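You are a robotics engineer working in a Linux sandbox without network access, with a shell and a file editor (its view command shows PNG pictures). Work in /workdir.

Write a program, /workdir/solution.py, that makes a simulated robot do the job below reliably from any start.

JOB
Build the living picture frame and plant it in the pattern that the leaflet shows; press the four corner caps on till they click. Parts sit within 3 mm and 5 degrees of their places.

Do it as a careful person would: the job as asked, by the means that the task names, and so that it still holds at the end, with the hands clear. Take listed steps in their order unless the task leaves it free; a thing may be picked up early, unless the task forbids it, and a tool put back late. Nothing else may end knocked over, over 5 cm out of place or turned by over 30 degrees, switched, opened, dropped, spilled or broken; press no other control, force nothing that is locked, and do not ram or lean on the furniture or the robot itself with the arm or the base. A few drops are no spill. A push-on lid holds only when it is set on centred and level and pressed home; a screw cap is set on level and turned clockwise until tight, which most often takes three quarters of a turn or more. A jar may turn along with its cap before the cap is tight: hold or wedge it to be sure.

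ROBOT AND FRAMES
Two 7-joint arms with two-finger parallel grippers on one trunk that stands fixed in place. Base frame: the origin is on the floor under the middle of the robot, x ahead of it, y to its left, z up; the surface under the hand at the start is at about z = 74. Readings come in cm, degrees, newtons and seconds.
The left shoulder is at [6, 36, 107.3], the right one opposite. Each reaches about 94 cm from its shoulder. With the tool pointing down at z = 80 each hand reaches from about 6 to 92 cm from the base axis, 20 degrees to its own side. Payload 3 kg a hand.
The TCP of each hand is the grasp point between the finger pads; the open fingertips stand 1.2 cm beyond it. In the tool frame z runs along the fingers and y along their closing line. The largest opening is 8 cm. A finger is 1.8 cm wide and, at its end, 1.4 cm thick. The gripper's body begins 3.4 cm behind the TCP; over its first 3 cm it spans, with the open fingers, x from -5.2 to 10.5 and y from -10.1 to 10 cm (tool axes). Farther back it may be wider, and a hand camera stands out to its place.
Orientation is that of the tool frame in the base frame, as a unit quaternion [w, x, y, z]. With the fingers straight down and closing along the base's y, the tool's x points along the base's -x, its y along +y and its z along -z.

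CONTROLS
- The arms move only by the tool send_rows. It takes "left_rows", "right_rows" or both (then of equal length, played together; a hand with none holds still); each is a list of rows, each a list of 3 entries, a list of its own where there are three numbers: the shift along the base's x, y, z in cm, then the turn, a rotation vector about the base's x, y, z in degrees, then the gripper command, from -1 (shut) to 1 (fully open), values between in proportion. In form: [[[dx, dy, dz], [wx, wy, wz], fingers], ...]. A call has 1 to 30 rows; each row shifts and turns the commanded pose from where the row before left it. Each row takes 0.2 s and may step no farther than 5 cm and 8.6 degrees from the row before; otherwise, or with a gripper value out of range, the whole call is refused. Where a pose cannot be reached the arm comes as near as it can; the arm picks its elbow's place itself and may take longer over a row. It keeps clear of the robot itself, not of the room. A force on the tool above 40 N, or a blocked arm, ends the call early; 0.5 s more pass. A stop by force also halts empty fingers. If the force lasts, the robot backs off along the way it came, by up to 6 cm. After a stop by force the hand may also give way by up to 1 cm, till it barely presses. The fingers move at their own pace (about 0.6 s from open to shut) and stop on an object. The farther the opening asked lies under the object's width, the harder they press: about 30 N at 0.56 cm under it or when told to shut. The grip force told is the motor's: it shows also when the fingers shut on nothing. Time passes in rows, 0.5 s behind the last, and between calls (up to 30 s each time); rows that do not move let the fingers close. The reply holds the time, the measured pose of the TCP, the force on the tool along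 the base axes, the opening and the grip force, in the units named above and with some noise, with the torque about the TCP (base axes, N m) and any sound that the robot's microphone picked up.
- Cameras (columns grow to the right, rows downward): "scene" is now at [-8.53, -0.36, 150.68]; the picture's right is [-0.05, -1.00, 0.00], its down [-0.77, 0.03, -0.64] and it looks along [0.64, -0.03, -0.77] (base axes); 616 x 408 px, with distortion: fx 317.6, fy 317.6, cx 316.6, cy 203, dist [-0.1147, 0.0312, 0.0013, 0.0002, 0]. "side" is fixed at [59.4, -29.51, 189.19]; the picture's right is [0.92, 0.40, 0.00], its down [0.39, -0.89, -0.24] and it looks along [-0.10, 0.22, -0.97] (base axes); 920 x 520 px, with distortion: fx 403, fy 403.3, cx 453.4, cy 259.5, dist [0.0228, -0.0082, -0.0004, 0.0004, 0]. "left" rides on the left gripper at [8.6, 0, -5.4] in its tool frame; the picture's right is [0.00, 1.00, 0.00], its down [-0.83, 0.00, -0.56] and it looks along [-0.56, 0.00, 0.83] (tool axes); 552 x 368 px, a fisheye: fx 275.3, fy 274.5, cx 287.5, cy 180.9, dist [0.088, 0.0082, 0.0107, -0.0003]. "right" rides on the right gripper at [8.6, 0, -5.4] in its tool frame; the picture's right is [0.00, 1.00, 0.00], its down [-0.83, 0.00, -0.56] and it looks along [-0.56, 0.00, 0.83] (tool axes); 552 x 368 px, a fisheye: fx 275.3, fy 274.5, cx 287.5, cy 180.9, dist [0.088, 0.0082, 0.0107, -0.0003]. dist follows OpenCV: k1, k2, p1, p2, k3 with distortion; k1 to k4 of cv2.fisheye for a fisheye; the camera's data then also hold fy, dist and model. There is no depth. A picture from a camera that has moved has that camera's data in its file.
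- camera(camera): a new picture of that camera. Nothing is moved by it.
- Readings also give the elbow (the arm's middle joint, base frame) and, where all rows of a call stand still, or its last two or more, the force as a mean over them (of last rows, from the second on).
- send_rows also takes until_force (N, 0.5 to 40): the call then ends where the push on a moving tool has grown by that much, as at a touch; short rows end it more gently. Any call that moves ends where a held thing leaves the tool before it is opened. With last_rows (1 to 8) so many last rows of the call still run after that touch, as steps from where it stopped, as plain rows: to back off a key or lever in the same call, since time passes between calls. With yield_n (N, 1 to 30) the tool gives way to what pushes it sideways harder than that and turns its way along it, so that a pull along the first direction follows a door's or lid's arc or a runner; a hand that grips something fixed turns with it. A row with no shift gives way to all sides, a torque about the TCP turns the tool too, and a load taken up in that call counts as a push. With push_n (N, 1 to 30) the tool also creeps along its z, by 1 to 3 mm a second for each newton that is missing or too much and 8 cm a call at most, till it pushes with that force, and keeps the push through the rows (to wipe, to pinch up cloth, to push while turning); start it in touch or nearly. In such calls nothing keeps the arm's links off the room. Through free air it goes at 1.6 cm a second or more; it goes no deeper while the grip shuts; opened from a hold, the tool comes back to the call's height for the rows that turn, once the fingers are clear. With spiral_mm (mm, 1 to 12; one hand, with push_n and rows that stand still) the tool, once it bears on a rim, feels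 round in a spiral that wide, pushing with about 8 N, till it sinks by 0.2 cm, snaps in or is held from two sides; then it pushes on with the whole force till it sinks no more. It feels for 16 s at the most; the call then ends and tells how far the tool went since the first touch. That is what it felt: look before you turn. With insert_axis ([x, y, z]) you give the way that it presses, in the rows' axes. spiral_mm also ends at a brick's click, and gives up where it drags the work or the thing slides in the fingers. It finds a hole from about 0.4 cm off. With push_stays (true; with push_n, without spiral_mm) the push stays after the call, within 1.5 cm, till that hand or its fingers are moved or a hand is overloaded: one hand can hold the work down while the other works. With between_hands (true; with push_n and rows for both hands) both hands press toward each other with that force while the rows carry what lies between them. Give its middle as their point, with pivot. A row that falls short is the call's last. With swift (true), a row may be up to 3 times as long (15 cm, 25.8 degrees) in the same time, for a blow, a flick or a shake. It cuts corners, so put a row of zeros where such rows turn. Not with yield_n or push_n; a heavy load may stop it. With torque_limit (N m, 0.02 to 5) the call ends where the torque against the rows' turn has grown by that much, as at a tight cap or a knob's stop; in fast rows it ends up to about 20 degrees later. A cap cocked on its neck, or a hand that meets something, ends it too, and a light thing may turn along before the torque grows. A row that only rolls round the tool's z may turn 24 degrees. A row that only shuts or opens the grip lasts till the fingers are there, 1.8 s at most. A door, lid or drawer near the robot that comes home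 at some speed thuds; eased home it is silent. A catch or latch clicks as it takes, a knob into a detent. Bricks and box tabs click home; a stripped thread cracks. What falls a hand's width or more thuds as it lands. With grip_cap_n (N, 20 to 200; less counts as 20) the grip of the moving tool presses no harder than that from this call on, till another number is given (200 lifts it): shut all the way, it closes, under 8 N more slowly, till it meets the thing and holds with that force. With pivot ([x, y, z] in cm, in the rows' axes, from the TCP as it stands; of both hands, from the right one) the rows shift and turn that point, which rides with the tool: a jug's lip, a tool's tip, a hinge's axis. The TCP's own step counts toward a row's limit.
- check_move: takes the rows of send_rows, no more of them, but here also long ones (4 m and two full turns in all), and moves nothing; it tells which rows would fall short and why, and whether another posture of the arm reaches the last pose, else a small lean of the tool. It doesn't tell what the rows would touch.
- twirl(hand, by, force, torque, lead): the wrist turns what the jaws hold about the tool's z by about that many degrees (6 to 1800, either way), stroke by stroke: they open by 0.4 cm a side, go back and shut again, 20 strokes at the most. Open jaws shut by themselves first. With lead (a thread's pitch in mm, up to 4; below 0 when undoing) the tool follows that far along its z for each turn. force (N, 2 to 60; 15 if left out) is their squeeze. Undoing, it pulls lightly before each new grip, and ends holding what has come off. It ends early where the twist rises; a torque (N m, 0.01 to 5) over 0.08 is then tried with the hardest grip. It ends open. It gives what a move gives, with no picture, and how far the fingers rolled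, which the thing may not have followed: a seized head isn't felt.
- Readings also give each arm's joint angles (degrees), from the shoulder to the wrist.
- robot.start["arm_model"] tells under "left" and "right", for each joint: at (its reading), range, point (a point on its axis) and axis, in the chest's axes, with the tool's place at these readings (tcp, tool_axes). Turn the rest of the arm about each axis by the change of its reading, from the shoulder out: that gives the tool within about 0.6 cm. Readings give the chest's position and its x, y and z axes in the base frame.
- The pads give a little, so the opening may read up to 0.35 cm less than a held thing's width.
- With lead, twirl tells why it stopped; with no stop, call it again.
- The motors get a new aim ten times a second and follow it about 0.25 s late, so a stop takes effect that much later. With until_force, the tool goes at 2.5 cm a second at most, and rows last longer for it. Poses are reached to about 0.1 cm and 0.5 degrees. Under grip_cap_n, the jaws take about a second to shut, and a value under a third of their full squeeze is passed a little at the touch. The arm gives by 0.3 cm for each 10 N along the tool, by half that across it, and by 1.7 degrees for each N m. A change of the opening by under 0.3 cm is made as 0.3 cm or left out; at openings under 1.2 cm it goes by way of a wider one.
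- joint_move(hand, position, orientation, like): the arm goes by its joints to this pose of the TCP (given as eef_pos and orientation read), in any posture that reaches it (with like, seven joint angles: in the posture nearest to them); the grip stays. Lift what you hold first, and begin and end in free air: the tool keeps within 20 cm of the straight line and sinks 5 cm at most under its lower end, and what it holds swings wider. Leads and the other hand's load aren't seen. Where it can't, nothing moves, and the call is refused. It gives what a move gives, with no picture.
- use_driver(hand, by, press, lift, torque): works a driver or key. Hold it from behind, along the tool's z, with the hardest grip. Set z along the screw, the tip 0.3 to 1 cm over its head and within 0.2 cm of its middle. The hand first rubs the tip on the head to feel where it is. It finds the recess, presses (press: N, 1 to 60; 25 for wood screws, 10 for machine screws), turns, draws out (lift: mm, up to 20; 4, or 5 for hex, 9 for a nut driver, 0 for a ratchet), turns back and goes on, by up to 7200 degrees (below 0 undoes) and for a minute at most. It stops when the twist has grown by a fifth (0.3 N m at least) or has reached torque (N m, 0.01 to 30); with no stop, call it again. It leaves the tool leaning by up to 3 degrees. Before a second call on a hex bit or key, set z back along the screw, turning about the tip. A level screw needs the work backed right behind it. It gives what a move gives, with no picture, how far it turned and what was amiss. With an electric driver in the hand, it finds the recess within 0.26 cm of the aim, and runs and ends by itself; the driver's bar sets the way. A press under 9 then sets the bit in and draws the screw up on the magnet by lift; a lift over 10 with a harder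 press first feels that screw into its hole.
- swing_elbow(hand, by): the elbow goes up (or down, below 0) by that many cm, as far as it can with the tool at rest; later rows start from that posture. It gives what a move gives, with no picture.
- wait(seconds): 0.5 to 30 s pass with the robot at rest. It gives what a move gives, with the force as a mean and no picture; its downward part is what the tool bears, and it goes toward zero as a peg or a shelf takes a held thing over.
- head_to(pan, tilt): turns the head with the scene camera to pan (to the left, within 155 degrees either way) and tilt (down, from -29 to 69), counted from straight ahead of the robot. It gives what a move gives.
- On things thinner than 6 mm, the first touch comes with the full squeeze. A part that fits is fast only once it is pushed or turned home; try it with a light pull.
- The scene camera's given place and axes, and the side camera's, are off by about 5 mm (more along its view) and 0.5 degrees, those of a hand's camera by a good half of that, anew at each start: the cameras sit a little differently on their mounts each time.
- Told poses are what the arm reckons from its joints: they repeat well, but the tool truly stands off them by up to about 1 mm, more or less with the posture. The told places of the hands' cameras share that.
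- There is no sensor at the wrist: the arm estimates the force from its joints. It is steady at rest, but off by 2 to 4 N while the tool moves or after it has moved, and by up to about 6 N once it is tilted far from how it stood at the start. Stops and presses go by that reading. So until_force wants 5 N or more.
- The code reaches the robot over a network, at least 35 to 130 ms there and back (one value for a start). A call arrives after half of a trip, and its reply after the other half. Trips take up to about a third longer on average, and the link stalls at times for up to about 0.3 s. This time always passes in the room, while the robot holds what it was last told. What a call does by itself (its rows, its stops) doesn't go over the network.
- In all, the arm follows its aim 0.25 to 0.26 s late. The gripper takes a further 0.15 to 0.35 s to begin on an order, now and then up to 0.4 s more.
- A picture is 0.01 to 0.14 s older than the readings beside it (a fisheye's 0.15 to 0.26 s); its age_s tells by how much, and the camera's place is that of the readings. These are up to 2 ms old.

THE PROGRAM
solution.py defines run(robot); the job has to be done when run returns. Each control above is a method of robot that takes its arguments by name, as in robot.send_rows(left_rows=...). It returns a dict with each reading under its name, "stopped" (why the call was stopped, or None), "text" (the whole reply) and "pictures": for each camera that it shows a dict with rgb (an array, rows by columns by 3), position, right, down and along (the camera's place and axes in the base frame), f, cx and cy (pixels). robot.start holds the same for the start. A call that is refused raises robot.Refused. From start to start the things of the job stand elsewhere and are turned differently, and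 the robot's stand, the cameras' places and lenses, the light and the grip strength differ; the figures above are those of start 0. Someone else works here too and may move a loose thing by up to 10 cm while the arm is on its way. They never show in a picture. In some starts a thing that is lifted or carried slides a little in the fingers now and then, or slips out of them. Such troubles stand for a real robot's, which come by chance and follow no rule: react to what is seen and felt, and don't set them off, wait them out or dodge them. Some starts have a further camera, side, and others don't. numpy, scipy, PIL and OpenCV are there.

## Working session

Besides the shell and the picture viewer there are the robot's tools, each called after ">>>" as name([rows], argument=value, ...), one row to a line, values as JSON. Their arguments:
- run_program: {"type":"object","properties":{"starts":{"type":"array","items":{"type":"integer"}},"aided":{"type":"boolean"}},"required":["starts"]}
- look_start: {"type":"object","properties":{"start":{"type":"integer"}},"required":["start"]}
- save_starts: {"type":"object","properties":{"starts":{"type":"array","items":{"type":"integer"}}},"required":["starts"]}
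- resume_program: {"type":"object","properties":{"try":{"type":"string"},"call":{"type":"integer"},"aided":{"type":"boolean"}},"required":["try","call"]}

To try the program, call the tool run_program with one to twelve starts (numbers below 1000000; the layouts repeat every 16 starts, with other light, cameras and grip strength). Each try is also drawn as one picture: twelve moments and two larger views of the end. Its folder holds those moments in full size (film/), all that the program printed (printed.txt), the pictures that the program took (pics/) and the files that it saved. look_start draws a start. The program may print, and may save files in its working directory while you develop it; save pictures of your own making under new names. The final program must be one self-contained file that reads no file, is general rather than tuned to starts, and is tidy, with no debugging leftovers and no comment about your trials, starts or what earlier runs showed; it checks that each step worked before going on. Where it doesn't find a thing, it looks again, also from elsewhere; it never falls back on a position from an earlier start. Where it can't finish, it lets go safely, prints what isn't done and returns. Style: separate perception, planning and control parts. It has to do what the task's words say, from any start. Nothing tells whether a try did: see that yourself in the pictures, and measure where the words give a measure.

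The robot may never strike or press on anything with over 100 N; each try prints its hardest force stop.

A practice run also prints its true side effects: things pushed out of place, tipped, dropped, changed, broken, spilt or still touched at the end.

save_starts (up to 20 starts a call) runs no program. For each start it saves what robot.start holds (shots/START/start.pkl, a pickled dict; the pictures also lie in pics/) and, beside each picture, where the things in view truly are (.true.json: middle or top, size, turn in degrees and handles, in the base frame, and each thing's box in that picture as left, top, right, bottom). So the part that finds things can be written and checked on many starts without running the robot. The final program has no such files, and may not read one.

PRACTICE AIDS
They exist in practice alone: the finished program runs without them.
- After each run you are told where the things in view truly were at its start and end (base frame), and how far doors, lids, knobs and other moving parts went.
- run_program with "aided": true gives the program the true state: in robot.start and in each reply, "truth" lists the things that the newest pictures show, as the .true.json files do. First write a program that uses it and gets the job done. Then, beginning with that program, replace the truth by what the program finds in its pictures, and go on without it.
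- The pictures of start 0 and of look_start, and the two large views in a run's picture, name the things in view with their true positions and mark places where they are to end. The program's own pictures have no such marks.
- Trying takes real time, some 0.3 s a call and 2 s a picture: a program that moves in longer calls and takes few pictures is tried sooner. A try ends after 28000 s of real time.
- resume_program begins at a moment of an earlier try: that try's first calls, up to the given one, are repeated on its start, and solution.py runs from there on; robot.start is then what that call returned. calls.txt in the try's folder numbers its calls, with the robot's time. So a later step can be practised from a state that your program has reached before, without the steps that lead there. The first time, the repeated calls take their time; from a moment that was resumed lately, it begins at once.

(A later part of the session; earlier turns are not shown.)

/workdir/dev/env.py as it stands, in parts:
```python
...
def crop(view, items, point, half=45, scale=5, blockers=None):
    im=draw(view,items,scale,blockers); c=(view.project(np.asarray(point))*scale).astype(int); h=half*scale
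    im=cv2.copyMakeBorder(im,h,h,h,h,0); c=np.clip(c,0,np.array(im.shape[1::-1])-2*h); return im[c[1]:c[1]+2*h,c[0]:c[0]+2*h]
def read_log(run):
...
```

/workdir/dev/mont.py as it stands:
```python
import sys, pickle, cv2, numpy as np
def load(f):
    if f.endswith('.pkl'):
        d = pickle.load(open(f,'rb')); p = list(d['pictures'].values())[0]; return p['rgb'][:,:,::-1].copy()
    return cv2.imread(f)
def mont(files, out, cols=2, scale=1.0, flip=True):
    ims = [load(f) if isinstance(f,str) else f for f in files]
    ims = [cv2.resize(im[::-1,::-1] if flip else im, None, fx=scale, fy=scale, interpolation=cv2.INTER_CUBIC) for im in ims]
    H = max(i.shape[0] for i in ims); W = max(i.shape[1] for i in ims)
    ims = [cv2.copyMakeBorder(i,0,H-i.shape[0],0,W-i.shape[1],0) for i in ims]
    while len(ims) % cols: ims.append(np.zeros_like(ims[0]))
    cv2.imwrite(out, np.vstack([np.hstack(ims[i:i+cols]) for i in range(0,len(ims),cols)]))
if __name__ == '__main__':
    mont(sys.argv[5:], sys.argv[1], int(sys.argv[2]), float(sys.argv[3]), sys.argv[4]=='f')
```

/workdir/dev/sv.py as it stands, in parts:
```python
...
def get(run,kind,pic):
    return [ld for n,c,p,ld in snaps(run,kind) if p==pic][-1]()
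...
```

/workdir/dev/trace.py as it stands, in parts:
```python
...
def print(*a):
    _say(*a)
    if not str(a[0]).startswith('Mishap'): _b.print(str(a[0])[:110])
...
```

```bash
cd /workdir; cat src/60_plan.py
```

```text
# ======================================================================
# Planning
# ======================================================================

HOVER = 6.5             # how far the open hand stays back from a part for the last look
CARRY_LEVEL = 6.8       # of a carried part's lowest point, over the board
PLUG_DROPS = (2.5, 2.9, 3.3)  # the fingers fit neither into a cell nor between plants: a plug is let go from here
LEAST_GAP = 0.1
HANDS_APART = 1.0
PRESSES_PER_SLOT = 3
# The tilts from which a cap or a plug that is let go topples the right way, and what speaks against each.
TO_ITS_SIDE, TO_ITS_FOOT = {90: 0.0, 100: 0.8, 110: 5.0}, {0: 0.0, 10: 0.8, 20: 1.6, 30: 2.4}


def tool_attitude(yaw, pitch=0.0):
    return turn(Z, yaw) @ turn(Y, pitch) @ POINTING_DOWN


def drawn_back(poses, length=HOVER):
    return poses @ shift(0, 0, -length)


class Reach:
    """What one arm can do, by a simple model in which its elbow stands over the line from shoulder to wrist."""
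    UPPER_ARM, FOREARM, WRIST_OFFSET, HAND = 32.7, 39.3, 8.8, 20.7

    def __init__(self, shoulder):
        self.shoulder, self.side = np.asarray(shoulder, float), np.sign(shoulder[1])
        self.setbacks = []      # tool poses that did not work out

    def yaw_and_roll(self, poses):
        """The tool's yaw, counted so that the arm can follow it, and the roll that it asks of the wrist."""
        out = drawn_back(poses, self.HAND)[..., :3, 3] - self.shoulder
        bearing = np.degrees(np.arctan2(out[..., 1], out[..., 0]))
        axes = poses @ POINTING_DOWN.T
        yaw = np.degrees(np.arctan2(axes[..., 1, 0] - axes[..., 0, 1], axes[..., 0, 0] + axes[..., 1, 1]))
        roll = (yaw - bearing + 45 * self.side + 180) % 360 - 180 - 45 * self.side
        return bearing + roll, roll

    def posture(self, poses):
        """How far the wrist is from the shoulder, how steeply the upper arm rises, and how far the wrist bends down."""
        out, axis = drawn_back(poses, self.HAND)[..., :3, 3] - self.shoulder, poses[..., :3, 2]
        wrist = out - self.WRIST_OFFSET * unit(out - axis * (out * axis).sum(-1, keepdims=True))
        stretch, slope = np.linalg.norm(wrist, axis=-1), 90 - angle_between(wrist, Z)
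        at_shoulder, at_wrist = (np.degrees(np.arccos(np.clip((a * a + stretch ** 2 - b * b) / (2 * a * stretch), -1, 1)))
                                 for a, b in itertools.permutations((self.UPPER_ARM, self.FOREARM)))
        dip = np.degrees(np.arctan2(-axis[..., 2], (axis * unit(wrist * (1, 1, 0))).sum(-1)))
        return stretch, slope + at_shoulder, dip + slope - at_wrist - 12

    def strain(self, poses):
        """A cost for each tool pose, endless where the arm cannot take it or its elbow would swing out behind."""
        stretch, rise, bend = self.posture(poses)
        roll, tilt = self.yaw_and_roll(poses)[1], angle_between(poses[..., :3, 2], -Z)
        twist = np.abs(roll + 45 * self.side)
        excesses = ((stretch - np.clip(stretch, 28, 65)) / 3.5, roll / 140, tilt / 25, np.maximum(twist - 120, 0) / 20,
                    np.maximum(rise - 88, 0) / 6, np.minimum(bend - 8, 0) / 12)
        cost = np.square(excesses).sum(0)
        for setback in self.setbacks:
            cost += 2 * np.exp(-np.square((poses - setback)[..., :3, :] / (0.4, 0.4, 0.4, 2.0)).sum((-2, -1)))
        possible = (stretch > 23.5) & (stretch < 70.8) & (twist < 152) & (tilt < 56) & (rise < 104) & (bend > -25)
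        return np.where(possible, cost, np.inf)

    def sweep(self, waypoints):
        """Closely spaced poses along straight lines through the waypoints."""
        yaws = self.yaw_and_roll(np.array(waypoints))[0]
        states = np.array([np.r_[pose[:3, 3], rotation_vector(pose @ inverse(tool_attitude(yaw))), yaw]
                           for pose, yaw in zip(waypoints, yaws)])
        dense = [states[:1]]
        for start, end in zip(states, states[1:]):
            count = int(max(np.linalg.norm((end - start)[:3]), np.linalg.norm((end - start)[3:]) / 3)) + 1
            dense.append(np.linspace(start, end, count + 1)[1:])
        dense = np.concatenate(dense)
        return small_motion(dense[:, :6]) @ tool_attitude(dense[:, 6])


def find_route(reach, start, goal, body, obstacles, inner_x):
    """A free path for the hand and its load: straight, over the top, or round by the robot's side."""
    top = max(start[2, 3], goal[2, 3])
    for rise, inward in [(None, False), *itertools.product((0, 3, 7), (False, True)), (14, True), (22, False)]:
        via = [] if rise is None else [raised(pose, top + rise - pose[2, 3]) for pose in (start, goal)]
        if inward:
            via[1:1] = [shift(min(inner_x - pose[0, 3], 0), 0, 0) @ pose for pose in via]
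        path = reach.sweep([start, *via, goal])
        gaps = body.clearance(obstacles, path, 2.5)
        wanted = np.ones(len(path))     # the gap, which may be less near either end and straight over it
        for end in (0, -1):
            away = path[:, :3, 3] - path[end, :3, 3]
            wanted = np.min([wanted, gaps[end] - 0.15 + np.linalg.norm(away, axis=1) / 4,
                             LEAST_GAP + np.linalg.norm(away[:, :2], axis=1) / 4], axis=0)
        strain = reach.strain(path)
        if (gaps >= wanted).all() and (np.isfinite(strain).all() or not np.isfinite(strain[0])):
            return path
    return None


def carrying_pose(arm, tool, level):
    """The pose over this one at which the load clears everything, even if it should slide and tip in the fingers."""
    corners = arm.load.kind.solid.corners().reshape(-1, 3)
    held = carry(inverse(arm.grasp), corners)
    sag = min(0.7 + 0.4 * np.abs(held[:, 0]).max(), 6.0)
    poses = [raised(tool, level + CARRY_LEVEL + room - carry(tool, held)[:, 2].min()) for room in (sag, sag / 2, 0)]
    return min(poses, key=lambda pose: max(arm.reach.strain(pose), 6))


def showing_pose(arm, tool, things):
    """A pose near this one at which the hand's camera has the bare mat behind the near end of a held slat."""
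    held = carry(inverse(arm.grasp), arm.load.kind.edges[:, 0])
    end = held[held[:, 0] > held[:, 0].max() - 2.2]
    marks = np.concatenate([end + X * slide for slide in (-1, 1)])
    eye, options = CAMERA_MOUNT[:3, 3], []
    for ahead, aside in itertools.product(range(0, 13, 2), (0, -3, 3)):
        pose = shift((ahead * tool[:3, 0] + aside * tool[:3, 1]) * (1, 1, 0)) @ tool
        busy = things.hide(carry(pose, eye), carry(pose, eye + 40 * unit(marks - eye))).mean()
        options.append((6 * busy + 0.05 * (ahead + abs(aside)) + 0.5 * max(arm.reach.strain(pose), 4), pose))
    return min(options, key=lambda option: option[0])[1]


def vantage(reach, target, span, yaw, pitch, obstacles):
    """A tool pose whose camera looks at the target from about this direction and distance, or None."""
    for extra, turned, lowered in sorted(itertools.product((0, 4, 9), (1, 0.6, 0.2), (0, 10, 20, 30, 40)),
                                         key=lambda change: 2 * change[0] + 50 * (1 - change[1]) + change[2]):
        camera = make_pose((tool_attitude(yaw * turned, pitch - lowered) @ CAMERA_MOUNT)[:3, :3], target)
        pose = drawn_back(camera, span + extra) @ inverse(CAMERA_MOUNT)
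        if reach.strain(pose) < 7 and hand_boxes(8.0).clearance(obstacles, pose[None])[0] > 1.5:
            return pose
    return None


@dataclass(eq=False)
class Grips:
    """The ways to hold a part across one of its widths: tool poses in its frame, and what speaks against each."""
    width: float
    tools: np.ndarray
    costs: np.ndarray


@cache
def grips_of(kind):
    closings = [[Y]] if kind is PLUG else [[Y], [Z, -Z]]
    return [grips_across(kind, axes) for axes in closings]


def grips_across(kind, closings):
    width = 2 * kind.half @ np.abs(closings[0])
    count = int((kind.half[0] - 0.9) / 0.7)
    offsets = 0.7 * np.arange(-count, count + 1) if kind.is_slat else np.arange(-2, 3) * 0.3 * kind.half[0] ** 0.5
    tools, costs = [], []
    for closing, lean, (rank, bite) in itertools.product(closings, range(0, 360, 10), enumerate(kind.bites)):
        approach = carry(turn(closing, lean), X)
        if abs(approach[0]) > (0.7 if kind.is_slat else 0.0 if closing[2] else 1.0) + 1e-6:
            continue
        surface = np.min(kind.half / np.maximum(np.abs(approach), 1e-6))
        axes = np.array([np.cross(closing, approach), closing, approach]).T
        sideways, reluctance = (X, 0.2) if kind.is_slat else (axes[:, 0], 4.0)
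        for offset in offsets:
            tools.append(make_pose(axes, offset * sideways + approach * (bite - FINGERTIP - surface)))
            costs.append(0.5 * rank + reluctance * offset ** 2 / kind.half[0])
    tools, costs = np.array(tools), np.array(costs)
    pads = [plane_grid(shift(0, side * (width / 2 - 0.3), 0.3) @ turn(X, 90), 0.8, 0.8, 0.2).reshape(-1, 3)
            for side in (-1, 1)]
    contact = np.min([(kind.bearing or kind.body).contain(carry(tools, pad).reshape(-1, 3)).reshape(len(tools), -1).mean(1)
                      for pad in pads], axis=0)
    near_end = carry(inverse(tools), kind.body.corners().reshape(-1, 3))[..., 0].max(1)
    costs += 1.0 - contact / contact.max() + 4.0 * (near_end > 8.35) + 0.4 * (kind.is_slat & (near_end < 5))
    keep = (contact > 0.3 * contact.max()) & ((PALM + CAMERA_BODY).clearance(kind.solid, tools) > 0.15)
    return Grips(width, tools[keep], costs[keep])


def seating_grips(kind):
    """The grips for putting a part into its slot. A plug is dropped in, so the hand must not lean much over it."""
    if kind is not PLUG:
        return grips_of(kind)
    (grips,) = grips_of(kind)
    steep = angle_between(grips.tools[:, :3, 2], -Z) < 25
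    return [Grips(grips.width, grips.tools[steep], grips.costs[steep])]


def shoulder_grips(bench, cap):
    """Ways to lift a cap that barely shows over the mat's edge, with the lowest corner of the pads."""
    leans = np.arange(-40, 41, 5)
    over_mat = carry(inverse(bench.site), cap.place)[2] + BOARD_THICKNESS
    heights = LEAST_GAP + 0.04 + 0.15 * np.abs(np.sin(np.radians(leans))) - over_mat
    tools = [shift(0, 0, height) @ tool_attitude(0, lean) @ shift(0.75 * np.sign(lean), 0, -FINGERTIP)
             for lean, height in zip(leans, heights)]
    return Grips(2 * CAP.half[1], np.array(tools), np.full(len(tools), 5.0))


@dataclass(eq=False)
class Leg:
    """One hand's share in moving a part: how it holds the part, and where it takes it."""
    arm: "Arm"
    grasp: np.ndarray
    width: float
    opening: float
    goal: np.ndarray
    cost: float
    skew: float = 0.0

    def tool_at(self, part):
        return part.pose @ turn(X, self.skew) @ self.grasp


def release_opening(kind, width):
    return width + (0.3 if kind is PLUG else 0.9)


def rate_grips(reach, grips, poses, opening, obstacles):
    """For each pose of a part and each grip, what it costs to have the hand there and to come and go."""
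    tools = poses[:, None] @ grips.tools
    stages = (tools, drawn_back(tools), raised(tools, HOVER))
    costs, downward = np.full(tools.shape[:2], np.inf), tools[..., 2, 2] < -0.5
    costs[downward] = np.max([reach.strain(stage[downward]) for stage in stages], axis=0)
    near, hand = obstacles.near(poses[:, :3, 3].mean(0), 45), hand_boxes(opening)
    for stage in stages:
        fit = np.isfinite(costs)
        gaps = hand.clearance(near, stage[fit], 1.0)
        costs[fit] += np.where(gaps > LEAST_GAP, 0.25 / (np.abs(gaps) + 0.15) - 0.25 / 1.15, np.inf)
    return costs


def pick_options(arm, part, grips, obstacles):
    """For each grip: the cost of taking the part so, the twin of its pose that is meant, and the opening.

    A slat at the end of the arm's reach is taken askew; the closing fingers then tip it a little.
    """
    kind = part.kind
    ways = [(0, 2.2, 0.0), (0, 1.3, 0.4), (0, 0.7, 1.2)]
    if kind.is_slat and np.linalg.norm((part.place - arm.reach.shoulder)[:2]) > 76:
        ways += [(skew, 3.0, abs(skew) / 6) for skew in (-20, -14, -8, 8, 14, 20)]
    skews, margins, _ = np.array(ways).T
    eyes = (drawn_back((part.pose @ kind.twins)[:, None] @ grips.tools) @ CAMERA_MOUNT)[..., :3, 3]
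    near, marks = obstacles.near(part.place, 20), carry(part.pose, rectangle(*0.7 * kind.half[:2], 0))
    unseen = sum(near.hide(mark, eyes.reshape(-1, 3)) for mark in marks).reshape(eyes.shape[:2])
    costs = np.concatenate([rate_grips(arm.reach, grips, part.pose @ turn(X, skew) @ kind.twins,
                                       grips.width + margin, obstacles) + extra + unseen for skew, margin, extra in ways])
    way, twin = np.divmod(costs.argmin(0), kind.symmetry)
    return costs.min(0) + grips.costs, kind.twins[twin], grips.width + margins[way], skews[way]


def place_options(arm, kind, grips, goals, obstacles):
    """For each grip: the cost of setting the part down so, and the goal that suits it."""
    poses, extras = map(np.array, zip(*goals))
    costs = rate_grips(arm.reach, grips, poses, release_opening(kind, grips.width), obstacles) + extras[:, None]
    return costs.min(0), poses[costs.argmin(0)]


def plan_direct(arms, part, goals, obstacles, all_grips):
    """The best single leg that takes a part to one of the goals, each a pose with a cost; or None."""
    legs = []
    for arm, grips in itertools.product(arms, all_grips):
        taking, twins, openings, skews = pick_options(arm, part, grips, obstacles)
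        if np.isfinite(taking).any():
            placing, poses = place_options(arm, part.kind, grips, goals, obstacles)
            best = (taking + placing).argmin()
            crossing = np.maximum(-arm.reach.side * part.place[1], 0) / 6
            legs.append(Leg(arm, twins[best] @ grips.tools[best], grips.width, openings[best],
                            poses[best] @ inverse(twins[best]), (taking + placing)[best] + crossing, skews[best]))
    return min((leg for leg in legs if np.isfinite(leg.cost)), key=lambda leg: leg.cost, default=None)


def plan_handover(arms, part, goals, obstacles, meeting):
    """Two legs that roll a slat over by passing it from hand to hand at the meeting point; or None."""
    kind, plans = part.kind, []
    for (giver, taker), (given, taken) in itertools.product((arms, arms[::-1]), itertools.permutations(grips_of(kind))):
        taking, twins, openings, skews = pick_options(giver, part, given, obstacles)
        placing, poses = place_options(taker, kind, taken, goals, obstacles)
        if not (np.isfinite(taking).any() and np.isfinite(placing).any()):
            continue
        opening = taken.width + 2.2
        for yaw, roll in itertools.product(range(0, 360, 45), (45, 135, 225, 315)):
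            middle = shift(meeting) @ turn(Z, yaw) @ turn(X, roll)
            costs = []
            for arm, grips, cost in ((giver, given, taking), (taker, taken, placing + taken.costs)):
                tools = middle @ grips.tools
                own_side = drawn_back(tools, Reach.HAND)[:, 1, 3] * arm.reach.side > 4
                costs.append(cost + np.where(own_side, arm.reach.strain(tools), np.inf))
            seconds = np.flatnonzero(np.isfinite(costs[1]))
            for first in np.argsort(costs[0])[:min(25, np.isfinite(costs[0]).sum()) * bool(len(seconds))]:
                other = hand_boxes(given.width + 2.2).moved(given.tools[first])
                gaps = hand_boxes(opening).clearance(other, taken.tools[seconds], 3.0)
                totals = costs[0][first] + costs[1][seconds] + np.where(gaps > HANDS_APART, 3.0 - gaps, np.inf)
                second, twin = seconds[totals.argmin()], twins[first]
                plans.append([Leg(giver, twin @ given.tools[first], given.width, openings[first],
                                  middle @ inverse(twin), totals.min(), skews[first]),
                              Leg(taker, twin @ taken.tools[second], taken.width, opening,
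                                  poses[second] @ inverse(twin), 0.0)])
    return min((legs for legs in plans if np.isfinite(legs[0].cost)), key=lambda legs: legs[0].cost, default=None)


def slot_goals(slot, board):
    drops = PLUG_DROPS if slot.kind is PLUG else (0.0,)
    return [(raised(board @ slot.pose @ twin, drop), 0.6 * rank)
            for rank, drop in enumerate(drops) for twin in slot.kind.twins]


def free_spots(scene, part):
    """Poses of the part upright on free places of the mat, roomy ones near the board and the robot first."""
    bench, kind, obstacles = scene.bench, part.kind, scene.obstacles(part)
    x0, x1, y0, y1 = np.add(bench.mat, (5, -5, 6, -6))
    spots = np.array([bench.site @ shift(x, y, kind.half[2] - BOARD_THICKNESS) @ turn(Z, yaw)
                      for x in np.arange(x0, x1, 2.0) for y in np.arange(y0, y1, 2.0)
                      for yaw in ((0, 90) if kind.is_slat else (0,))])
    x, y = (kind.half[0] + 1.5, 4.2) if kind.is_slat else (kind.half[0] + 2.5, kind.half[0] + 2.5)
    room = Boxes([shift(0, 0, 2.5)], [(x, y, 2.2 + kind.half[2])])
    ends = carry(inverse(bench.site) @ spots, np.array([X, -X]) * kind.half[0])[..., 0]
    spots = spots[(room.clearance(obstacles, spots, 0.5) > 0) & (ends.min(1) > bench.mat[0] + 1)]
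    cramped = sum(room.grown((margin, margin, 0)).clearance(obstacles, spots, 0.5) < 0 for margin in (2, 4, 6, 8))
    local = carry(inverse(bench.site), spots[:, :3, 3])
    costs = np.hypot(local[:, 0] + 8, 0.5 * local[:, 1]) + 0.2 * np.abs(spots[:, 1, 3] - part.place[1])
    costs += cramped * (5.0 if kind is CAP else 1.0)
    chosen = []
    for spot in spots[np.argsort(costs)]:
        if len(chosen) < 8 and all(distance(spot, other) > 6 for other in chosen):
            chosen.append(spot)
    return chosen


def resting_goals(bench, part, spot):
    """Ways to leave a part on a spot so that it ends upright, or at least nearer to that."""
    kind = part.kind
    if kind.is_slat:
        rolls = (90, -90) if part.tilt > 135 else (0,)
        attitudes = [(twin @ turn(X, roll), 0.0) for twin in kind.twins for roll in rolls]
    else:
        tilts = TO_ITS_SIDE if part.tilt > 135 else TO_ITS_FOOT if part.tilt > 30 else {0: 0.0}
        attitudes = [(turn(Z, yaw) @ turn(Y, side * tilt), cost)
                     for yaw in range(0, 360, 45) for tilt, cost in tilts.items() for side in (-1, 1)]
    return [(grounded(bench, kind, spot @ attitude), cost) for attitude, cost in attitudes]


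def shifting_goals(bench, part, spot):
    """Ways to leave a part on a spot with the same side up; flat if the hand can manage that."""
    goals = []
    for pose, cost in ((laid_flat(bench, part.kind, part.pose), 0.0), (part.pose, 3.0)):
        turned = turned_in_place(make_pose(pose[:3, :3], spot[:3, 3]), turn(Z, np.arange(0, 360, 15)))
        goals += [(goal, cost) for goal in grounded(bench, part.kind, turned)
                  if not part.kind.is_slat or abs(unit(goal[:2, 0]) @ spot[:2, 0]) > 0.99]
    return goals


def with_twins(kind, goals):
    """The goals, each in the two of its like attitudes in which the fingers close most nearly level."""
    return [(twin, cost) for goal, cost in goals for twin in sorted(goal @ kind.twins, key=lambda pose: abs(pose[2, 1]))[:2]]


@dataclass(eq=False)
class Transfer:
    """How a part is to be moved: into a slot, or without one to a better place or attitude."""
    part: Part
    legs: list
    slot: Slot = None


@dataclass(eq=False)
class Press:
    """How a part that stands in the mouth of its slot is to be pushed home with the shut fingertips."""
    part: Part
    arm: "Arm"
    tool: np.ndarray
    depth: float
    slot: Slot


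def plan_straight_in(scene, arms, pairs):
    for slot in dict.fromkeys(slot for slot, _ in pairs):
        goals, grips = slot_goals(slot, scene.bench.board), seating_grips(slot.kind)
        plans = [Transfer(part, [leg], slot) for own, part in pairs if own is slot and part.tilt < 45
                 and (leg := plan_direct(arms, part, goals, scene.obstacles(part), grips))]
        if plans:
            return min(plans, key=lambda plan: plan.legs[0].cost)
    return None


def plan_by_stages(scene, arms, slot, part):
    """The first move for a part that one hand cannot take into its slot in one go; or None."""
    bench = scene.bench
    meeting = (np.clip(bench.board[0, 3] - 8, 50, 57), 0.0, bench.level + 20)
    goals, obstacles = slot_goals(slot, bench.board), scene.obstacles(part)
    rolled = part.kind.is_slat and part.tilt > 45
    if rolled and (legs := plan_handover(arms, part, goals, obstacles, meeting)):
        return Transfer(part, legs, slot)
    spots = (spot for spot in free_spots(scene, part)
             if plan_direct(arms, Part(part.kind, spot), goals, obstacles, seating_grips(part.kind)))
    for spot in itertools.islice(spots, 3):
        resting = resting_goals(bench, part, spot)
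        if rolled and (legs := plan_handover(arms, part, resting, obstacles, meeting)):
            return Transfer(part, legs)
        if not rolled and (leg := plan_direct(arms, part, resting, obstacles, grips_of(part.kind))):
            return Transfer(part, [leg])
    return None


def plan_shift(scene, arms, part):
    """A move that takes a part, as it lies, to a free spot; or None."""
    sunken = part.kind is CAP and not scene.bench.on_mat(part.place)
    grips = grips_of(part.kind) + ([shoulder_grips(scene.bench, part)] if sunken else [])
    for spot in [spot for spot in free_spots(scene, part) if distance(spot, part.pose) > 3][:4]:
        goals = with_twins(part.kind, shifting_goals(scene.bench, part, spot))
        if leg := plan_direct(arms, part, goals, scene.obstacles(part), grips):
            return Transfer(part, [leg])
    return None


def plan_press(scene, arms, slot, part):
    """A push on the highest place of a part's top, if the part stands in the mouth of this slot; or None."""
    seat = scene.bench.board @ slot.pose
    offset, turned = (part.pose - seat)[:3, 3], slot.misfit(scene.bench.board, part.pose)[1]
    if np.linalg.norm(offset[:2]) > (1.2 if part.kind is PLUG else 0.5) or offset[2] > part.kind.entry - 0.5 \
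            or turned > (15 if part.kind.is_slat else 30) or slot.presses >= PRESSES_PER_SLOT:
        return None
    x, y, z = part.kind.half
    spots = rectangle(x - 0.4, y - 0.4, z) if part.kind is PLUG else rectangle(max(x - 2.5, 0), 0, z)
    point = max(carry(part.pose, spots), key=lambda spot: spot[2])
    poses = np.array([drawn_back(shift(point) @ tool_attitude(yaw, pitch), FINGERTIP + 0.016 * abs(pitch))
                      for yaw in range(-90, 91, 15) for pitch in (0, -10, -20, -30)])
    gaps = hand_boxes(0.0).clearance(scene.obstacles(part), raised(poses, 0.4), 1.0)
    costs = np.array([arm.reach.strain(raised(poses, 4)) + arm.reach.strain(poses) for arm in arms])
    costs += np.where(gaps > LEAST_GAP, 1.0 - gaps, np.inf)
    arm, pose = np.unravel_index(costs.argmin(), costs.shape)
    return Press(part, arms[arm], poses[pose], point[2] - seat[2, 3] - z, slot) if np.isfinite(costs.min()) else None


def lies_in_the_way(scene, part):
    """Whether a loose part rests on the board, on the frame or on a part that is wanted now."""
    loose = scene.loose
    beneath = boxes_of(other for other in scene.parts if other is not part
                       and (other not in loose or any(slot.takes(other) for slot in scene.open_slots)))
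    beneath += BOARD.solid.moved(scene.bench.board)
    return part.kind.body.clearance(beneath, raised(part.pose, -0.8)[None])[0] < -0.4


def candidate_plans(scene, arms):
    """What could be done next, the most pressing first; None stands for what cannot be done."""
    for slot in scene.open_slots:
        parts = [slot.part] if slot.part else filter(slot.takes, scene.loose)
        yield from (plan_press(scene, arms, slot, part) for part in parts)
    in_the_way = sorted((part for part in scene.loose if lies_in_the_way(scene, part)), key=lambda part: -part.place[2])
    for parts in [[part] for part in in_the_way] + [scene.loose]:
        pairs = [(slot, part) for slot in scene.open_slots for part in parts if not slot.part and slot.takes(part)]
        yield plan_straight_in(scene, arms, pairs)
        first_slots = {part: slot for slot, part in reversed(pairs)}
        yield from (plan_by_stages(scene, arms, slot, part) for part, slot in first_slots.items())
        yield from (plan_shift(scene, arms, part) for part in (parts if len(parts) == 1 else first_slots))


def plan_next(scene, arms):
    return next(filter(None, candidate_plans(scene, arms)), None)


def lay_down_goals(scene, arm):
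    """Where the hand could leave the part that it holds, the best first: on free spots, or else right under it."""
    part, hand = arm.load, hand_boxes(arm.width + 0.9)
    options = [goal for spot in free_spots(scene, part) for goal in shifting_goals(scene.bench, part, spot)]
    goals, costs = map(np.array, zip(*options, (grounded(scene.bench, part.kind, part.pose), 20.0)))
    gaps = hand.clearance(scene.obstacles(part), goals @ arm.grasp, 0.5)
    return goals[np.argsort(costs + arm.reach.strain(goals @ arm.grasp) - 20 * gaps)[:12]]
```

```bash
cd /workdir/dev; cat sv.py; cat ed.py; cat tr.sh; ls /tmp/*.pkl 2>/dev/null; grep -h INJECT ../runs/033*/trace.txt | grep plug
```

```text
"""sv.py run:kind:pic ... -> /tmp/a.png, the snapshot's prior pose drawn"""
from env import *
def get(run,kind,pic):
    return [ld for n,c,p,ld in snaps(run,kind) if p==pic][-1]()
if __name__=='__main__':
  ims=[]
  for a in sys.argv[1:]:
    run,kind,pic=a.split(':'); run=run if '_' in run else '020_start'+run; A=get(run,kind,int(pic)); sc=A[0]
    if kind=='board_in':
        views,board=A[1:3]; un=A[3] if len(A)>3 else Boxes(); bl=boxes_of(p for p in sc.parts if p in sc.loose or not p.kind.is_slat).grown(.25)+un
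        im=draw(views[0],[(sc.assembly,board)],2,bl)
    elif kind in('track','track_held'): im=draw(A[2],[(A[1].kind,A[1].pose)],2,sc.blockers(A[1]) if kind=='track' else Boxes())
    elif kind=='examine': im=draw(A[3][-1],[(A[1].kind,A[4]@A[1].pose)],2,sc.blockers(A[2]).grown(-.05))
    else: im=draw(A[2],[(p.kind,p.pose) for p in sc.parts],2)
    im=cv2.resize(im,None,fx=.7,fy=.7,interpolation=cv2.INTER_AREA); cv2.putText(im,a,(5,20),0,.6,(255,255,255),2); ims.append(im)
  ims+=[ims[0]*0]*(len(ims)%2)
  cv2.imwrite('/tmp/a.png',np.vstack([np.hstack(ims[i:i+2]) for i in range(0,len(ims),2)]))
def ed(f, *pairs):
    p='/workdir/'+(f if '/' in f else 'src/'+f+'.py'); s=open(p).read()
    for a,b in zip(pairs[::2],pairs[1::2]):
        assert s.count(a)==1,(f,s.count(a),a[:80]); s=s.replace(a,b)
    open(p,'w').write(s)
def between(f,a,b,new):
    p='/workdir/'+(f if '/' in f else 'src/'+f+'.py'); s=open(p).read(); assert s.count(a)==1,(f,s.count(a),a); i=s.index(a); j=s.index(b,i+1) if b else len(s)
    open(p,'w').write(s[:i]+new+s[j:])
#!/bin/bash
# usage: tr.sh run from_call to_call [width]
awk -v a=$2 -v b=$3 '{n=substr($1,2)+0; if(n>=a&&n<=b) print}' /workdir/runs/$1/trace.txt | sed -e 's/of the board//; s/the commanded pose.*//; s/  */ /g; s/-0\. /0 /g; s/0\. /0 /g; s/ p\([0-9]*\) [0-9]*s\]/ p\1]/' | cut -c1-${4:-150}
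/tmp/a.pkl
/tmp/b.pkl
/tmp/cyc.pkl
/tmp/h1_020_start37.pkl
/tmp/h1_020_start38.pkl
/tmp/h1_020_start41.pkl
/tmp/h1_020_start45.pkl
/tmp/h1_020_start46.pkl
/tmp/h1_020_start47.pkl
/tmp/h3_020_start37.pkl
/tmp/h3_020_start38.pkl
/tmp/h3_020_start41.pkl
/tmp/h3_020_start45.pkl
/tmp/h3_020_start46.pkl
/tmp/h3_020_start47.pkl
/tmp/kin.pkl
/tmp/p9.pkl
/tmp/q3.pkl
[624 p103 966s] INJECT plug gold [1.39 0.71 9.85]
[760 p129 1171s] INJECT plug blue [-3.76 -0.05  9.86]
[626 p104 960s] INJECT plug green [-0.24 11.76  9.86]
[762 p130 1161s] INJECT plug gold [0.26 8.12 9.87]
[568 p93 914s] INJECT plug blue [2.86 2.97 9.86]
[755 p127 1205s] INJECT plug blue [-1.56 -0.2   9.85]
[625 p108 1045s] INJECT plug green [ 2.78 -7.63  9.84]
[770 p137 1262s] INJECT plug blue [-2.79  1.14  9.84]
[828 p158 1353s] INJECT plug green [-2.93  8.67  9.84]
[914 p174 1482s] INJECT plug purple [2.12 5.07 9.85]
[610 p101 963s] INJECT plug purple [ 2.08 10.49  9.85]
```

```bash
cd /workdir; cat src/30_views.py src/70_control.py
```

```text
# ======================================================================
# Perception: pictures
# ======================================================================


# A colour is the log of red over green, of blue over green, and of green, each less that of the mat.
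# Per material: its mean, and its spread towards grey, round grey and in brightness.
GREY = np.array([0.23, 0.10])
MATERIALS = {
    "mat": ((0.0, 0.0, 0.0), (0.045, 0.035, 0.5)),
    "table": ((0.275, 0.04, 0.55), (0.04, 0.025, 0.45)),
    "grey": ((0.22, 0.10, -0.3), (0.04, 0.04, 1.0)),
    "red": ((0.66, -0.22, -0.5), (0.08, 0.045, 0.55)),
    "pale": ((0.465, -0.235, 0.15), (0.06, 0.035, 0.45)),
    "soil": ((0.43, -0.11, -0.85), (0.06, 0.045, 0.5)),
    "brass": ((0.40, -0.80, -0.6), (0.25, 0.09, 0.8)),
    "gold": ((0.36, -0.42, 0.05), (0.12, 0.04, 0.35)),
    "green": ((-0.01, -0.19, -0.2), (0.09, 0.04, 0.35)),
    "blue": ((0.15, 0.13, 0.0), (0.06, 0.035, 0.35)),
    "purple": ((0.43, 0.32, -0.35), (0.06, 0.04, 0.4)),
}
PLANTS = ("gold", "green", "blue", "purple")
BACKGROUND = ("mat", "table", "grey")


def colour_of(rgb):
    logs = np.log(rgb + 1.0)
    return np.stack([logs[..., 0] - logs[..., 1], logs[..., 2] - logs[..., 1], logs[..., 1]], axis=-1)


def likelihood(colours, burnt, material):
    """Where red, or red and green, are burnt out, they may in truth be as bright as the material would have them."""
    mean, spread = MATERIALS[material]
    offsets = colours - np.float32(mean)
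    offsets[burnt[..., 0] & (offsets[..., 0] < 0), 0] = 0
    offsets[burnt[..., 1] & (offsets[..., 1] > 0), 1] = 0
    a, b = unit(mean[:2] - GREY)
    sheen = 0.25 * np.linalg.norm(mean[:2] - GREY)  # the brighter a surface looks, the greyer
    axes = np.array([(a, -b, 0), (b, a, 0), (sheen, 0, 1)]) / spread
    squares = np.square(offsets @ axes.astype(np.float32)).sum(-1)
    return (1 + squares / 8) ** -5.5 / np.float32(np.prod(spread))


class Eye:
    """What is known of one camera: how it really sits on its mount, and how it renders the mat's colour."""

    def __init__(self):
        self.correction = np.eye(4)
        self.mat_colour = np.zeros(3)


class View:
    """One picture. For a hand's camera it also keeps the tool's pose and the fingers' opening."""

    def __init__(self, picture, eye, tool_place=None, opening=8.0):
        self.rgb = np.asarray(picture["rgb"])
        self.eye = eye
        self.focal = np.array([picture["f"], picture.get("fy", picture["f"])], float)
        self.centre = np.array([picture["cx"], picture["cy"]], float)
        self.distortion = np.r_[picture.get("dist", ()), np.zeros(5)][:5]
        self.fisheye = picture.get("model") == "fisheye"
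        axes = Rotation.from_matrix(np.array([picture[name] for name in ("right", "down", "along")]).T).as_matrix()
        self.told = make_pose(axes, picture["position"])
        self.tool, self.cover = None, Boxes()
        if tool_place is not None:
            self.tool = make_pose((self.told @ inverse(CAMERA_MOUNT))[:3, :3], tool_place)
            self.told = self.tool @ CAMERA_MOUNT
            self.cover = (fingers(opening + 0.45).grown(0.15) + PALM.grown(0.3)).moved(self.tool)

    @property
    def pose(self):
        return self.told @ self.eye.correction

    def lens(self, points):
        """Pixels of points that are given in the camera's frame."""
        k = self.distortion
        if self.fisheye:
            radius = np.hypot(points[..., 0], points[..., 1]) + 1e-9
            angle = np.minimum(np.arctan2(radius, points[..., 2]), 1.6)
            square = angle * angle
            scale = angle * (1 + square * (k[0] + square * (k[1] + square * (k[2] + square * k[3])))) / radius
            return points[..., :2] * scale[..., None] * self.focal + self.centre
        x, y = np.moveaxis(points[..., :2] / np.maximum(points[..., 2:], 1e-3), -1, 0)
        square = np.minimum(x * x + y * y, 2.0)
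        scale = 1 + square * (k[0] + square * (k[1] + square * k[4]))
        bent = (x * scale + 2 * k[2] * x * y + k[3] * (square + 2 * x * x),
                y * scale + k[2] * (square + 2 * y * y) + 2 * k[3] * x * y)
        return np.stack(bent, axis=-1) * self.focal + self.centre

    def project(self, points):
        return self.lens(carry(inverse(self.pose), points))

    def frames(self, pixels, border=2):
        return ((pixels >= border) & (pixels <= np.array(self.rgb.shape[1::-1]) - 1 - border)).all(-1)

    def shows(self, points, blockers=Boxes()):
        return self.frames(self.project(points)) & ~(self.cover + blockers).hide(self.pose[:3, 3], points)

    def silhouette(self, boxes):
        """The pixels that these boxes cover."""
        mask = np.zeros(self.rgb.shape[:2], np.uint8)
        for corners in self.project(boxes.pieces(5.0).corners()):
            if self.frames(corners, -60).any():
                cv2.fillConvexPoly(mask, cv2.convexHull(np.round(corners).astype(np.int32)), 1)
        return mask > 0

    @cached_property
    def unobstructed(self):
        return ~self.silhouette(self.cover)

    def smooth(self, sigma):
        return cv2.GaussianBlur(self.rgb.astype(np.float32), (0, 0), sigma)

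    @cached_property
    def sharp(self):
        return self.smooth(0.7)

    def colours(self):
        return colour_of(self.smooth(0.9)) - self.eye.mat_colour.astype(np.float32)

    @cached_property
    def shares(self):
        colours, bright = self.colours(), self.smooth(0.9) > (247, 245, 225)
        burnt = bright[..., :2] & ~bright[..., 2:]
        odds = np.array([likelihood(colours, burnt, material) for material in MATERIALS])
        return dict(zip(MATERIALS, np.uint8(255 * odds / odds.sum(0))))

    def material(self, *names):
        """For each pixel, the chance that it shows one of these materials."""
        return sum(self.shares[name].astype(np.float32) for name in names) / 255

    def specks(self):
        """The picture's fine pattern of light and dark, much the same in any light."""
        return np.log(self.smooth(0.8).mean(2) + 8) - np.log(self.smooth(3.0).mean(2) + 8)

    @cached_property
    def grain(self):
        """How steep a change in brightness the picture's noise alone makes."""
        return float(np.median(np.linalg.norm(np.diff(self.sharp[::4], axis=1), axis=2)))


def sample(image, pixels):
    """The image's values at these pixels, of any shape."""
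    flat = pixels.reshape(-1, 2).astype(np.float32)
    padded = np.zeros((-(-len(flat) // 1024) * 1024 or 1024, 2), np.float32)
    padded[:len(flat)] = np.clip(flat, -1e4, 1e4)
    values = cv2.remap(image, padded.reshape(-1, 1024, 2), None, cv2.INTER_LINEAR, borderMode=cv2.BORDER_REPLICATE)
    return values.reshape(len(padded), -1)[:len(flat)].reshape(pixels.shape[:-1] + image.shape[2:])


def plane_grid(pose, half_x, half_y, step):
    """Points of the pose's x-y plane; rows run along x and columns along y."""
    x, y = np.meshgrid(np.arange(-half_x, half_x + 1e-6, step), np.arange(-half_y, half_y + 1e-6, step), indexing="ij")
    return carry(pose, np.stack([x, y, np.zeros_like(x)], axis=-1))
# ======================================================================
# Control: one arm
# ======================================================================

STRIDE, SWIVEL = 3.2, 7.5   # the longest shift and turn of a row in free air
TOUCH, FIRM = 8.0, 25.0     # newtons
PRESS_STEP = 0.22
GENTLE_GRIP, FULL_GRIP = 20, 200
USUAL_POSTURE = [10, -5, 0, 135, 0, 55, 10]


class Mishap(Exception):
    """A step did not go as planned. It names the place that is worth a new look, and a part that got lost."""

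    def __init__(self, message, place=None, lost=None):
        super().__init__(message)
        self.place, self.lost = place, lost


class Stranger(Mishap):
    """Something that is not on the list of parts lies where the hand is to go."""


def steps_between(poses):
    return np.c_[np.diff(poses[:, :3, 3], axis=0), rotation_vector(poses[1:] @ inverse(poses[:-1]))]


def pace_out(path, stride):
    """The shifts and turns of rows that follow the path, with a soft start and a soft end."""
    steps = steps_between(path)
    effort = np.maximum(np.linalg.norm(steps[:, :3], axis=1) / stride, np.linalg.norm(steps[:, 3:], axis=1) / SWIVEL)
    spent = np.r_[0, np.cumsum(effort + 1e-9)]
    for count in itertools.count(1):
        speeds = np.minimum(0.4 * np.minimum(np.arange(count) + 1, np.arange(count, 0, -1)), 1)
        if speeds.sum() >= spent[-1]:
            break
    marks = np.interp(np.r_[0, np.cumsum(speeds)] * spent[-1] / speeds.sum(), spent, np.arange(len(path)))
    index = np.minimum(marks.astype(int), len(steps) - 1)
    rest = small_motion(steps[index] * (marks - index)[:, None])
    return steps_between(make_pose(rest[:, :3, :3] @ path[index, :3, :3], path[index, :3, 3] + rest[:, :3, 3]))


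def part_way(start, end, share):
    step = inverse(start) @ end
    return start @ small_motion(share * np.r_[step[:3, 3], rotation_vector(step)])


def between_pads(kind, pose):
    """Where closing fingers leave a part that had this pose in the tool's frame: centred and square to them."""
    poses = pose @ kind.twins
    axes = np.concatenate([poses[:, :3, :3], -poses[:, :3, :3]]).transpose(0, 2, 1).reshape(-1, 3)
    pose = turned_in_place(pose, swing(axes[axes[:, 1].argmax()], Y))
    return shift(0, -pose[1, 3], 0) @ pose


class Arm:
    """An arm with its gripper and its camera, and the part that it holds."""

    def __init__(self, robot, name):
        self.robot, self.name = robot, name
        self.reach = Reach(np.add(robot.start["arm_model"][name]["point"][1], robot.start["chest position"]))
        self.eye = Eye()
        self.bias = np.zeros(3)          # where this arm reckons the board to be, less where the scene has it
        self.load, self.grasp, self.held_width = None, np.eye(4), 0.0
        self.first_view = None           # of a plug that it has taken level
        self.heard = ""
        self.read(robot.start)
        self.opening = self.width

    @property
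    def body(self):
        """The hand and its load, in the tool's frame."""
        load = self.load.kind.solid.moved(inverse(self.grasp)) if self.load else Boxes()
        return hand_boxes(max(self.width, self.opening)) + load

    def rise_over(self, goal):
        """How far the held part stands over this pose."""
        return (self.load.pose - goal)[2, 3]

    def read(self, reply):
        attitude = Rotation.from_quat(np.roll(reply[f"{self.name}_orientation"], -1)).as_matrix()
        self.pose = make_pose(attitude, reply[f"{self.name}_eef_pos"])
        self.width, self.force = reply[f"{self.name}_grip_width"], np.array(reply[f"{self.name}_ft_force"])
        self.winding = abs(reply[f"{self.name}_joint angles"][2])
        self.stopped = reply.get("stopped") or ""
        self.heard += " ".join(line for line in reply.get("text", "").splitlines() if "heard" in line)
        if part := self.load:
            part.pose = self.pose @ inverse(self.grasp)
            if self.width < self.held_width - 0.5 or "left the tool" in self.stopped:
                self.load = None
                raise Mishap(f"the {part.kind.name} slipped out of the fingers", part.place, part)

    def send(self, steps, **options):
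        grip = float(np.clip(self.opening / 4 - 1, -1, 1))
        rows = [[step[:3], step[3:], grip] for step in np.asarray(steps, float).tolist()]
        for first in range(0, len(rows), 30):
            self.read(self.robot.send_rows(**{f"{self.name}_rows": rows[first:first + 30]}, **options))
            if self.stopped:
                break

    def follow(self, path, stride=STRIDE):
        self.send(pace_out(path, stride))
        if not self.stopped and distance(self.pose, path[-1]) > 0.4:
            self.send(pace_out(np.array([self.pose, path[-1]]), stride))
        if self.stopped or distance(self.pose, path[-1]) > 1.0:
            self.reach.setbacks.append(path[-1])
            raise Mishap(f"the {self.name} arm did not get through: {self.stopped or 'it fell short'}")

    def go(self, goal, stride=STRIDE):
        self.follow(np.array([self.pose, goal]), stride)

    def raise_elbow(self):
        with suppress(self.robot.Refused):
            self.read(self.robot.swing_elbow(hand=self.name, by=20))

    def unwind(self, goal):
        """Goes to the goal by the joints, into the arm's usual posture."""
        orientation = np.roll(Rotation.from_matrix(goal[:3, :3]).as_quat(), 1).tolist()
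        with suppress(self.robot.Refused):
            self.read(self.robot.joint_move(hand=self.name, position=goal[:3, 3].tolist(), orientation=orientation,
                                            like=USUAL_POSTURE))

    def feel(self, goal, force=TOUCH, stride=0.3):
        """Moves towards the goal until something pushes back this hard; tells whether something did."""
        self.send(pace_out(np.array([self.pose, goal]), stride), until_force=force)
        return bool(self.stopped)

    def feel_for_way(self):
        """Bears down lightly and feels round in a small spiral until what the hand holds sinks in."""
        self.send(np.zeros((4, 6)), push_n=10, spiral_mm=2.5, insert_axis=[0, 0, -1])

    def bear_down(self, force):
        """Presses down until something snaps home or this force is reached, and eases off again."""
        steps, self.stopped = 0, ""
        while "snap" not in self.heard and not self.stopped and steps < 12 and self.force[2] < force:
            self.send([(0, 0, -PRESS_STEP, 0, 0, 0)])
            steps += 1
        if steps > 1 and not self.stopped:
            self.send([(0, 0, (steps - 1) * PRESS_STEP, 0, 0, 0)])

    def settle(self):
        for _ in range(4):
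            before = self.pose
            self.read(self.robot.wait(seconds=0.6))
            if distance(before, self.pose) < 0.05:
                break

    def look(self):
        self.settle()
        picture = self.robot.camera(camera=self.name)["pictures"][self.name]
        return View(picture, self.eye, self.pose[:3, 3], self.width)

    def set_opening(self, opening, **options):
        self.opening = opening
        self.send(np.zeros((1, 6)), **options)

    def take_hold(self, part, width):
        """Shuts the fingers on a part and checks its width."""
        self.set_opening(0.0, grip_cap_n=GENTLE_GRIP if part.kind is PLUG else FULL_GRIP)
        self.settle()
        if not -0.4 < self.width - width < 0.3:
            raise Mishap(f"the fingers did not close on the {part.kind.name}", part.place, part)
        self.load, self.held_width = part, self.width
        self.grasp = inverse(between_pads(part.kind, inverse(self.pose) @ part.pose))
        self.first_view = self.look() if part.kind is PLUG and part.tilt < 3 else None

    def holds_plug_true(self, view):
        """Whether the hand holds a plug that stood level when it was taken and has not moved in the fingers since."""
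        return self.first_view is not None and speck_drift(self.load, self.first_view, view) < 2.2

    def let_go(self, opening):
        self.load = None
        self.set_opening(opening)
```

```bash
cd /workdir/dev; cat > u1.py <<'E'
from env import *
from sv import get
rows=[]
for run,pic in (('033_start64',133),('033_start65',134),('033_start66',131),('033_start68',141),('033_start70',178),('033_start72',105)):
    sc,views,lo,hi=get(run,'search',pic); mid=np.r_[(lo+hi)/2,78.5]
    L=read_log(run); pics=[r for n,kw,r in L if n=='camera']
    T={t['name']+str(np.round(t['centre'])):t for v in views for t in pics[v.pic-1].get('truth') or [] if 'plug' in t['name'] and t['tilt']>8}
    print(run,len(views),[(t['name'],t['centre'],t['tilt'],t['yaw']) for t in T.values()],sc.bench.board[:3,3])
    c=np.array(list(T.values())[0]['centre']) if T else mid
    ims=[crop(v,[],c,75,2) for v in views[:4]]; ims+=[ims[0]*0]*(4-len(ims)); rows.append(np.hstack(ims))
cv2.imwrite('/tmp/a.png',np.vstack(rows))
E
python3 u1.py
```

```text
033_start64 4 [('blue echeveria plug', [54.0, -8.6, 81.1], 65, 2.0), ('golden sedum plug', [60.1, -8.3, 79.5], 44, -178.0)] [57.35 -4.49 76.11]
033_start65 4 [('golden sedum plug', [57.1, 10.4, 82.9], 44, -86.0)] [57.06  5.28 76.03]
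033_start66 4 [('blue echeveria plug', [59.5, 1.4, 80.8], 74, -23.0)] [62.2   5.44 76.06]
033_start68 4 [('blue echeveria plug', [55.2, 2.4, 81.4], 85, -149.0)] [57.28  5.42 76.06]
033_start70 4 [('purple echeveria plug', [69.2, 11.6, 83.3], 40, -174.0)] [67.23  5.66 76.06]
033_start72 4 [('purple echeveria plug', [64.8, 7.1, 80.5], 83, -171.0)] [61.76  0.71 76.  ]
```

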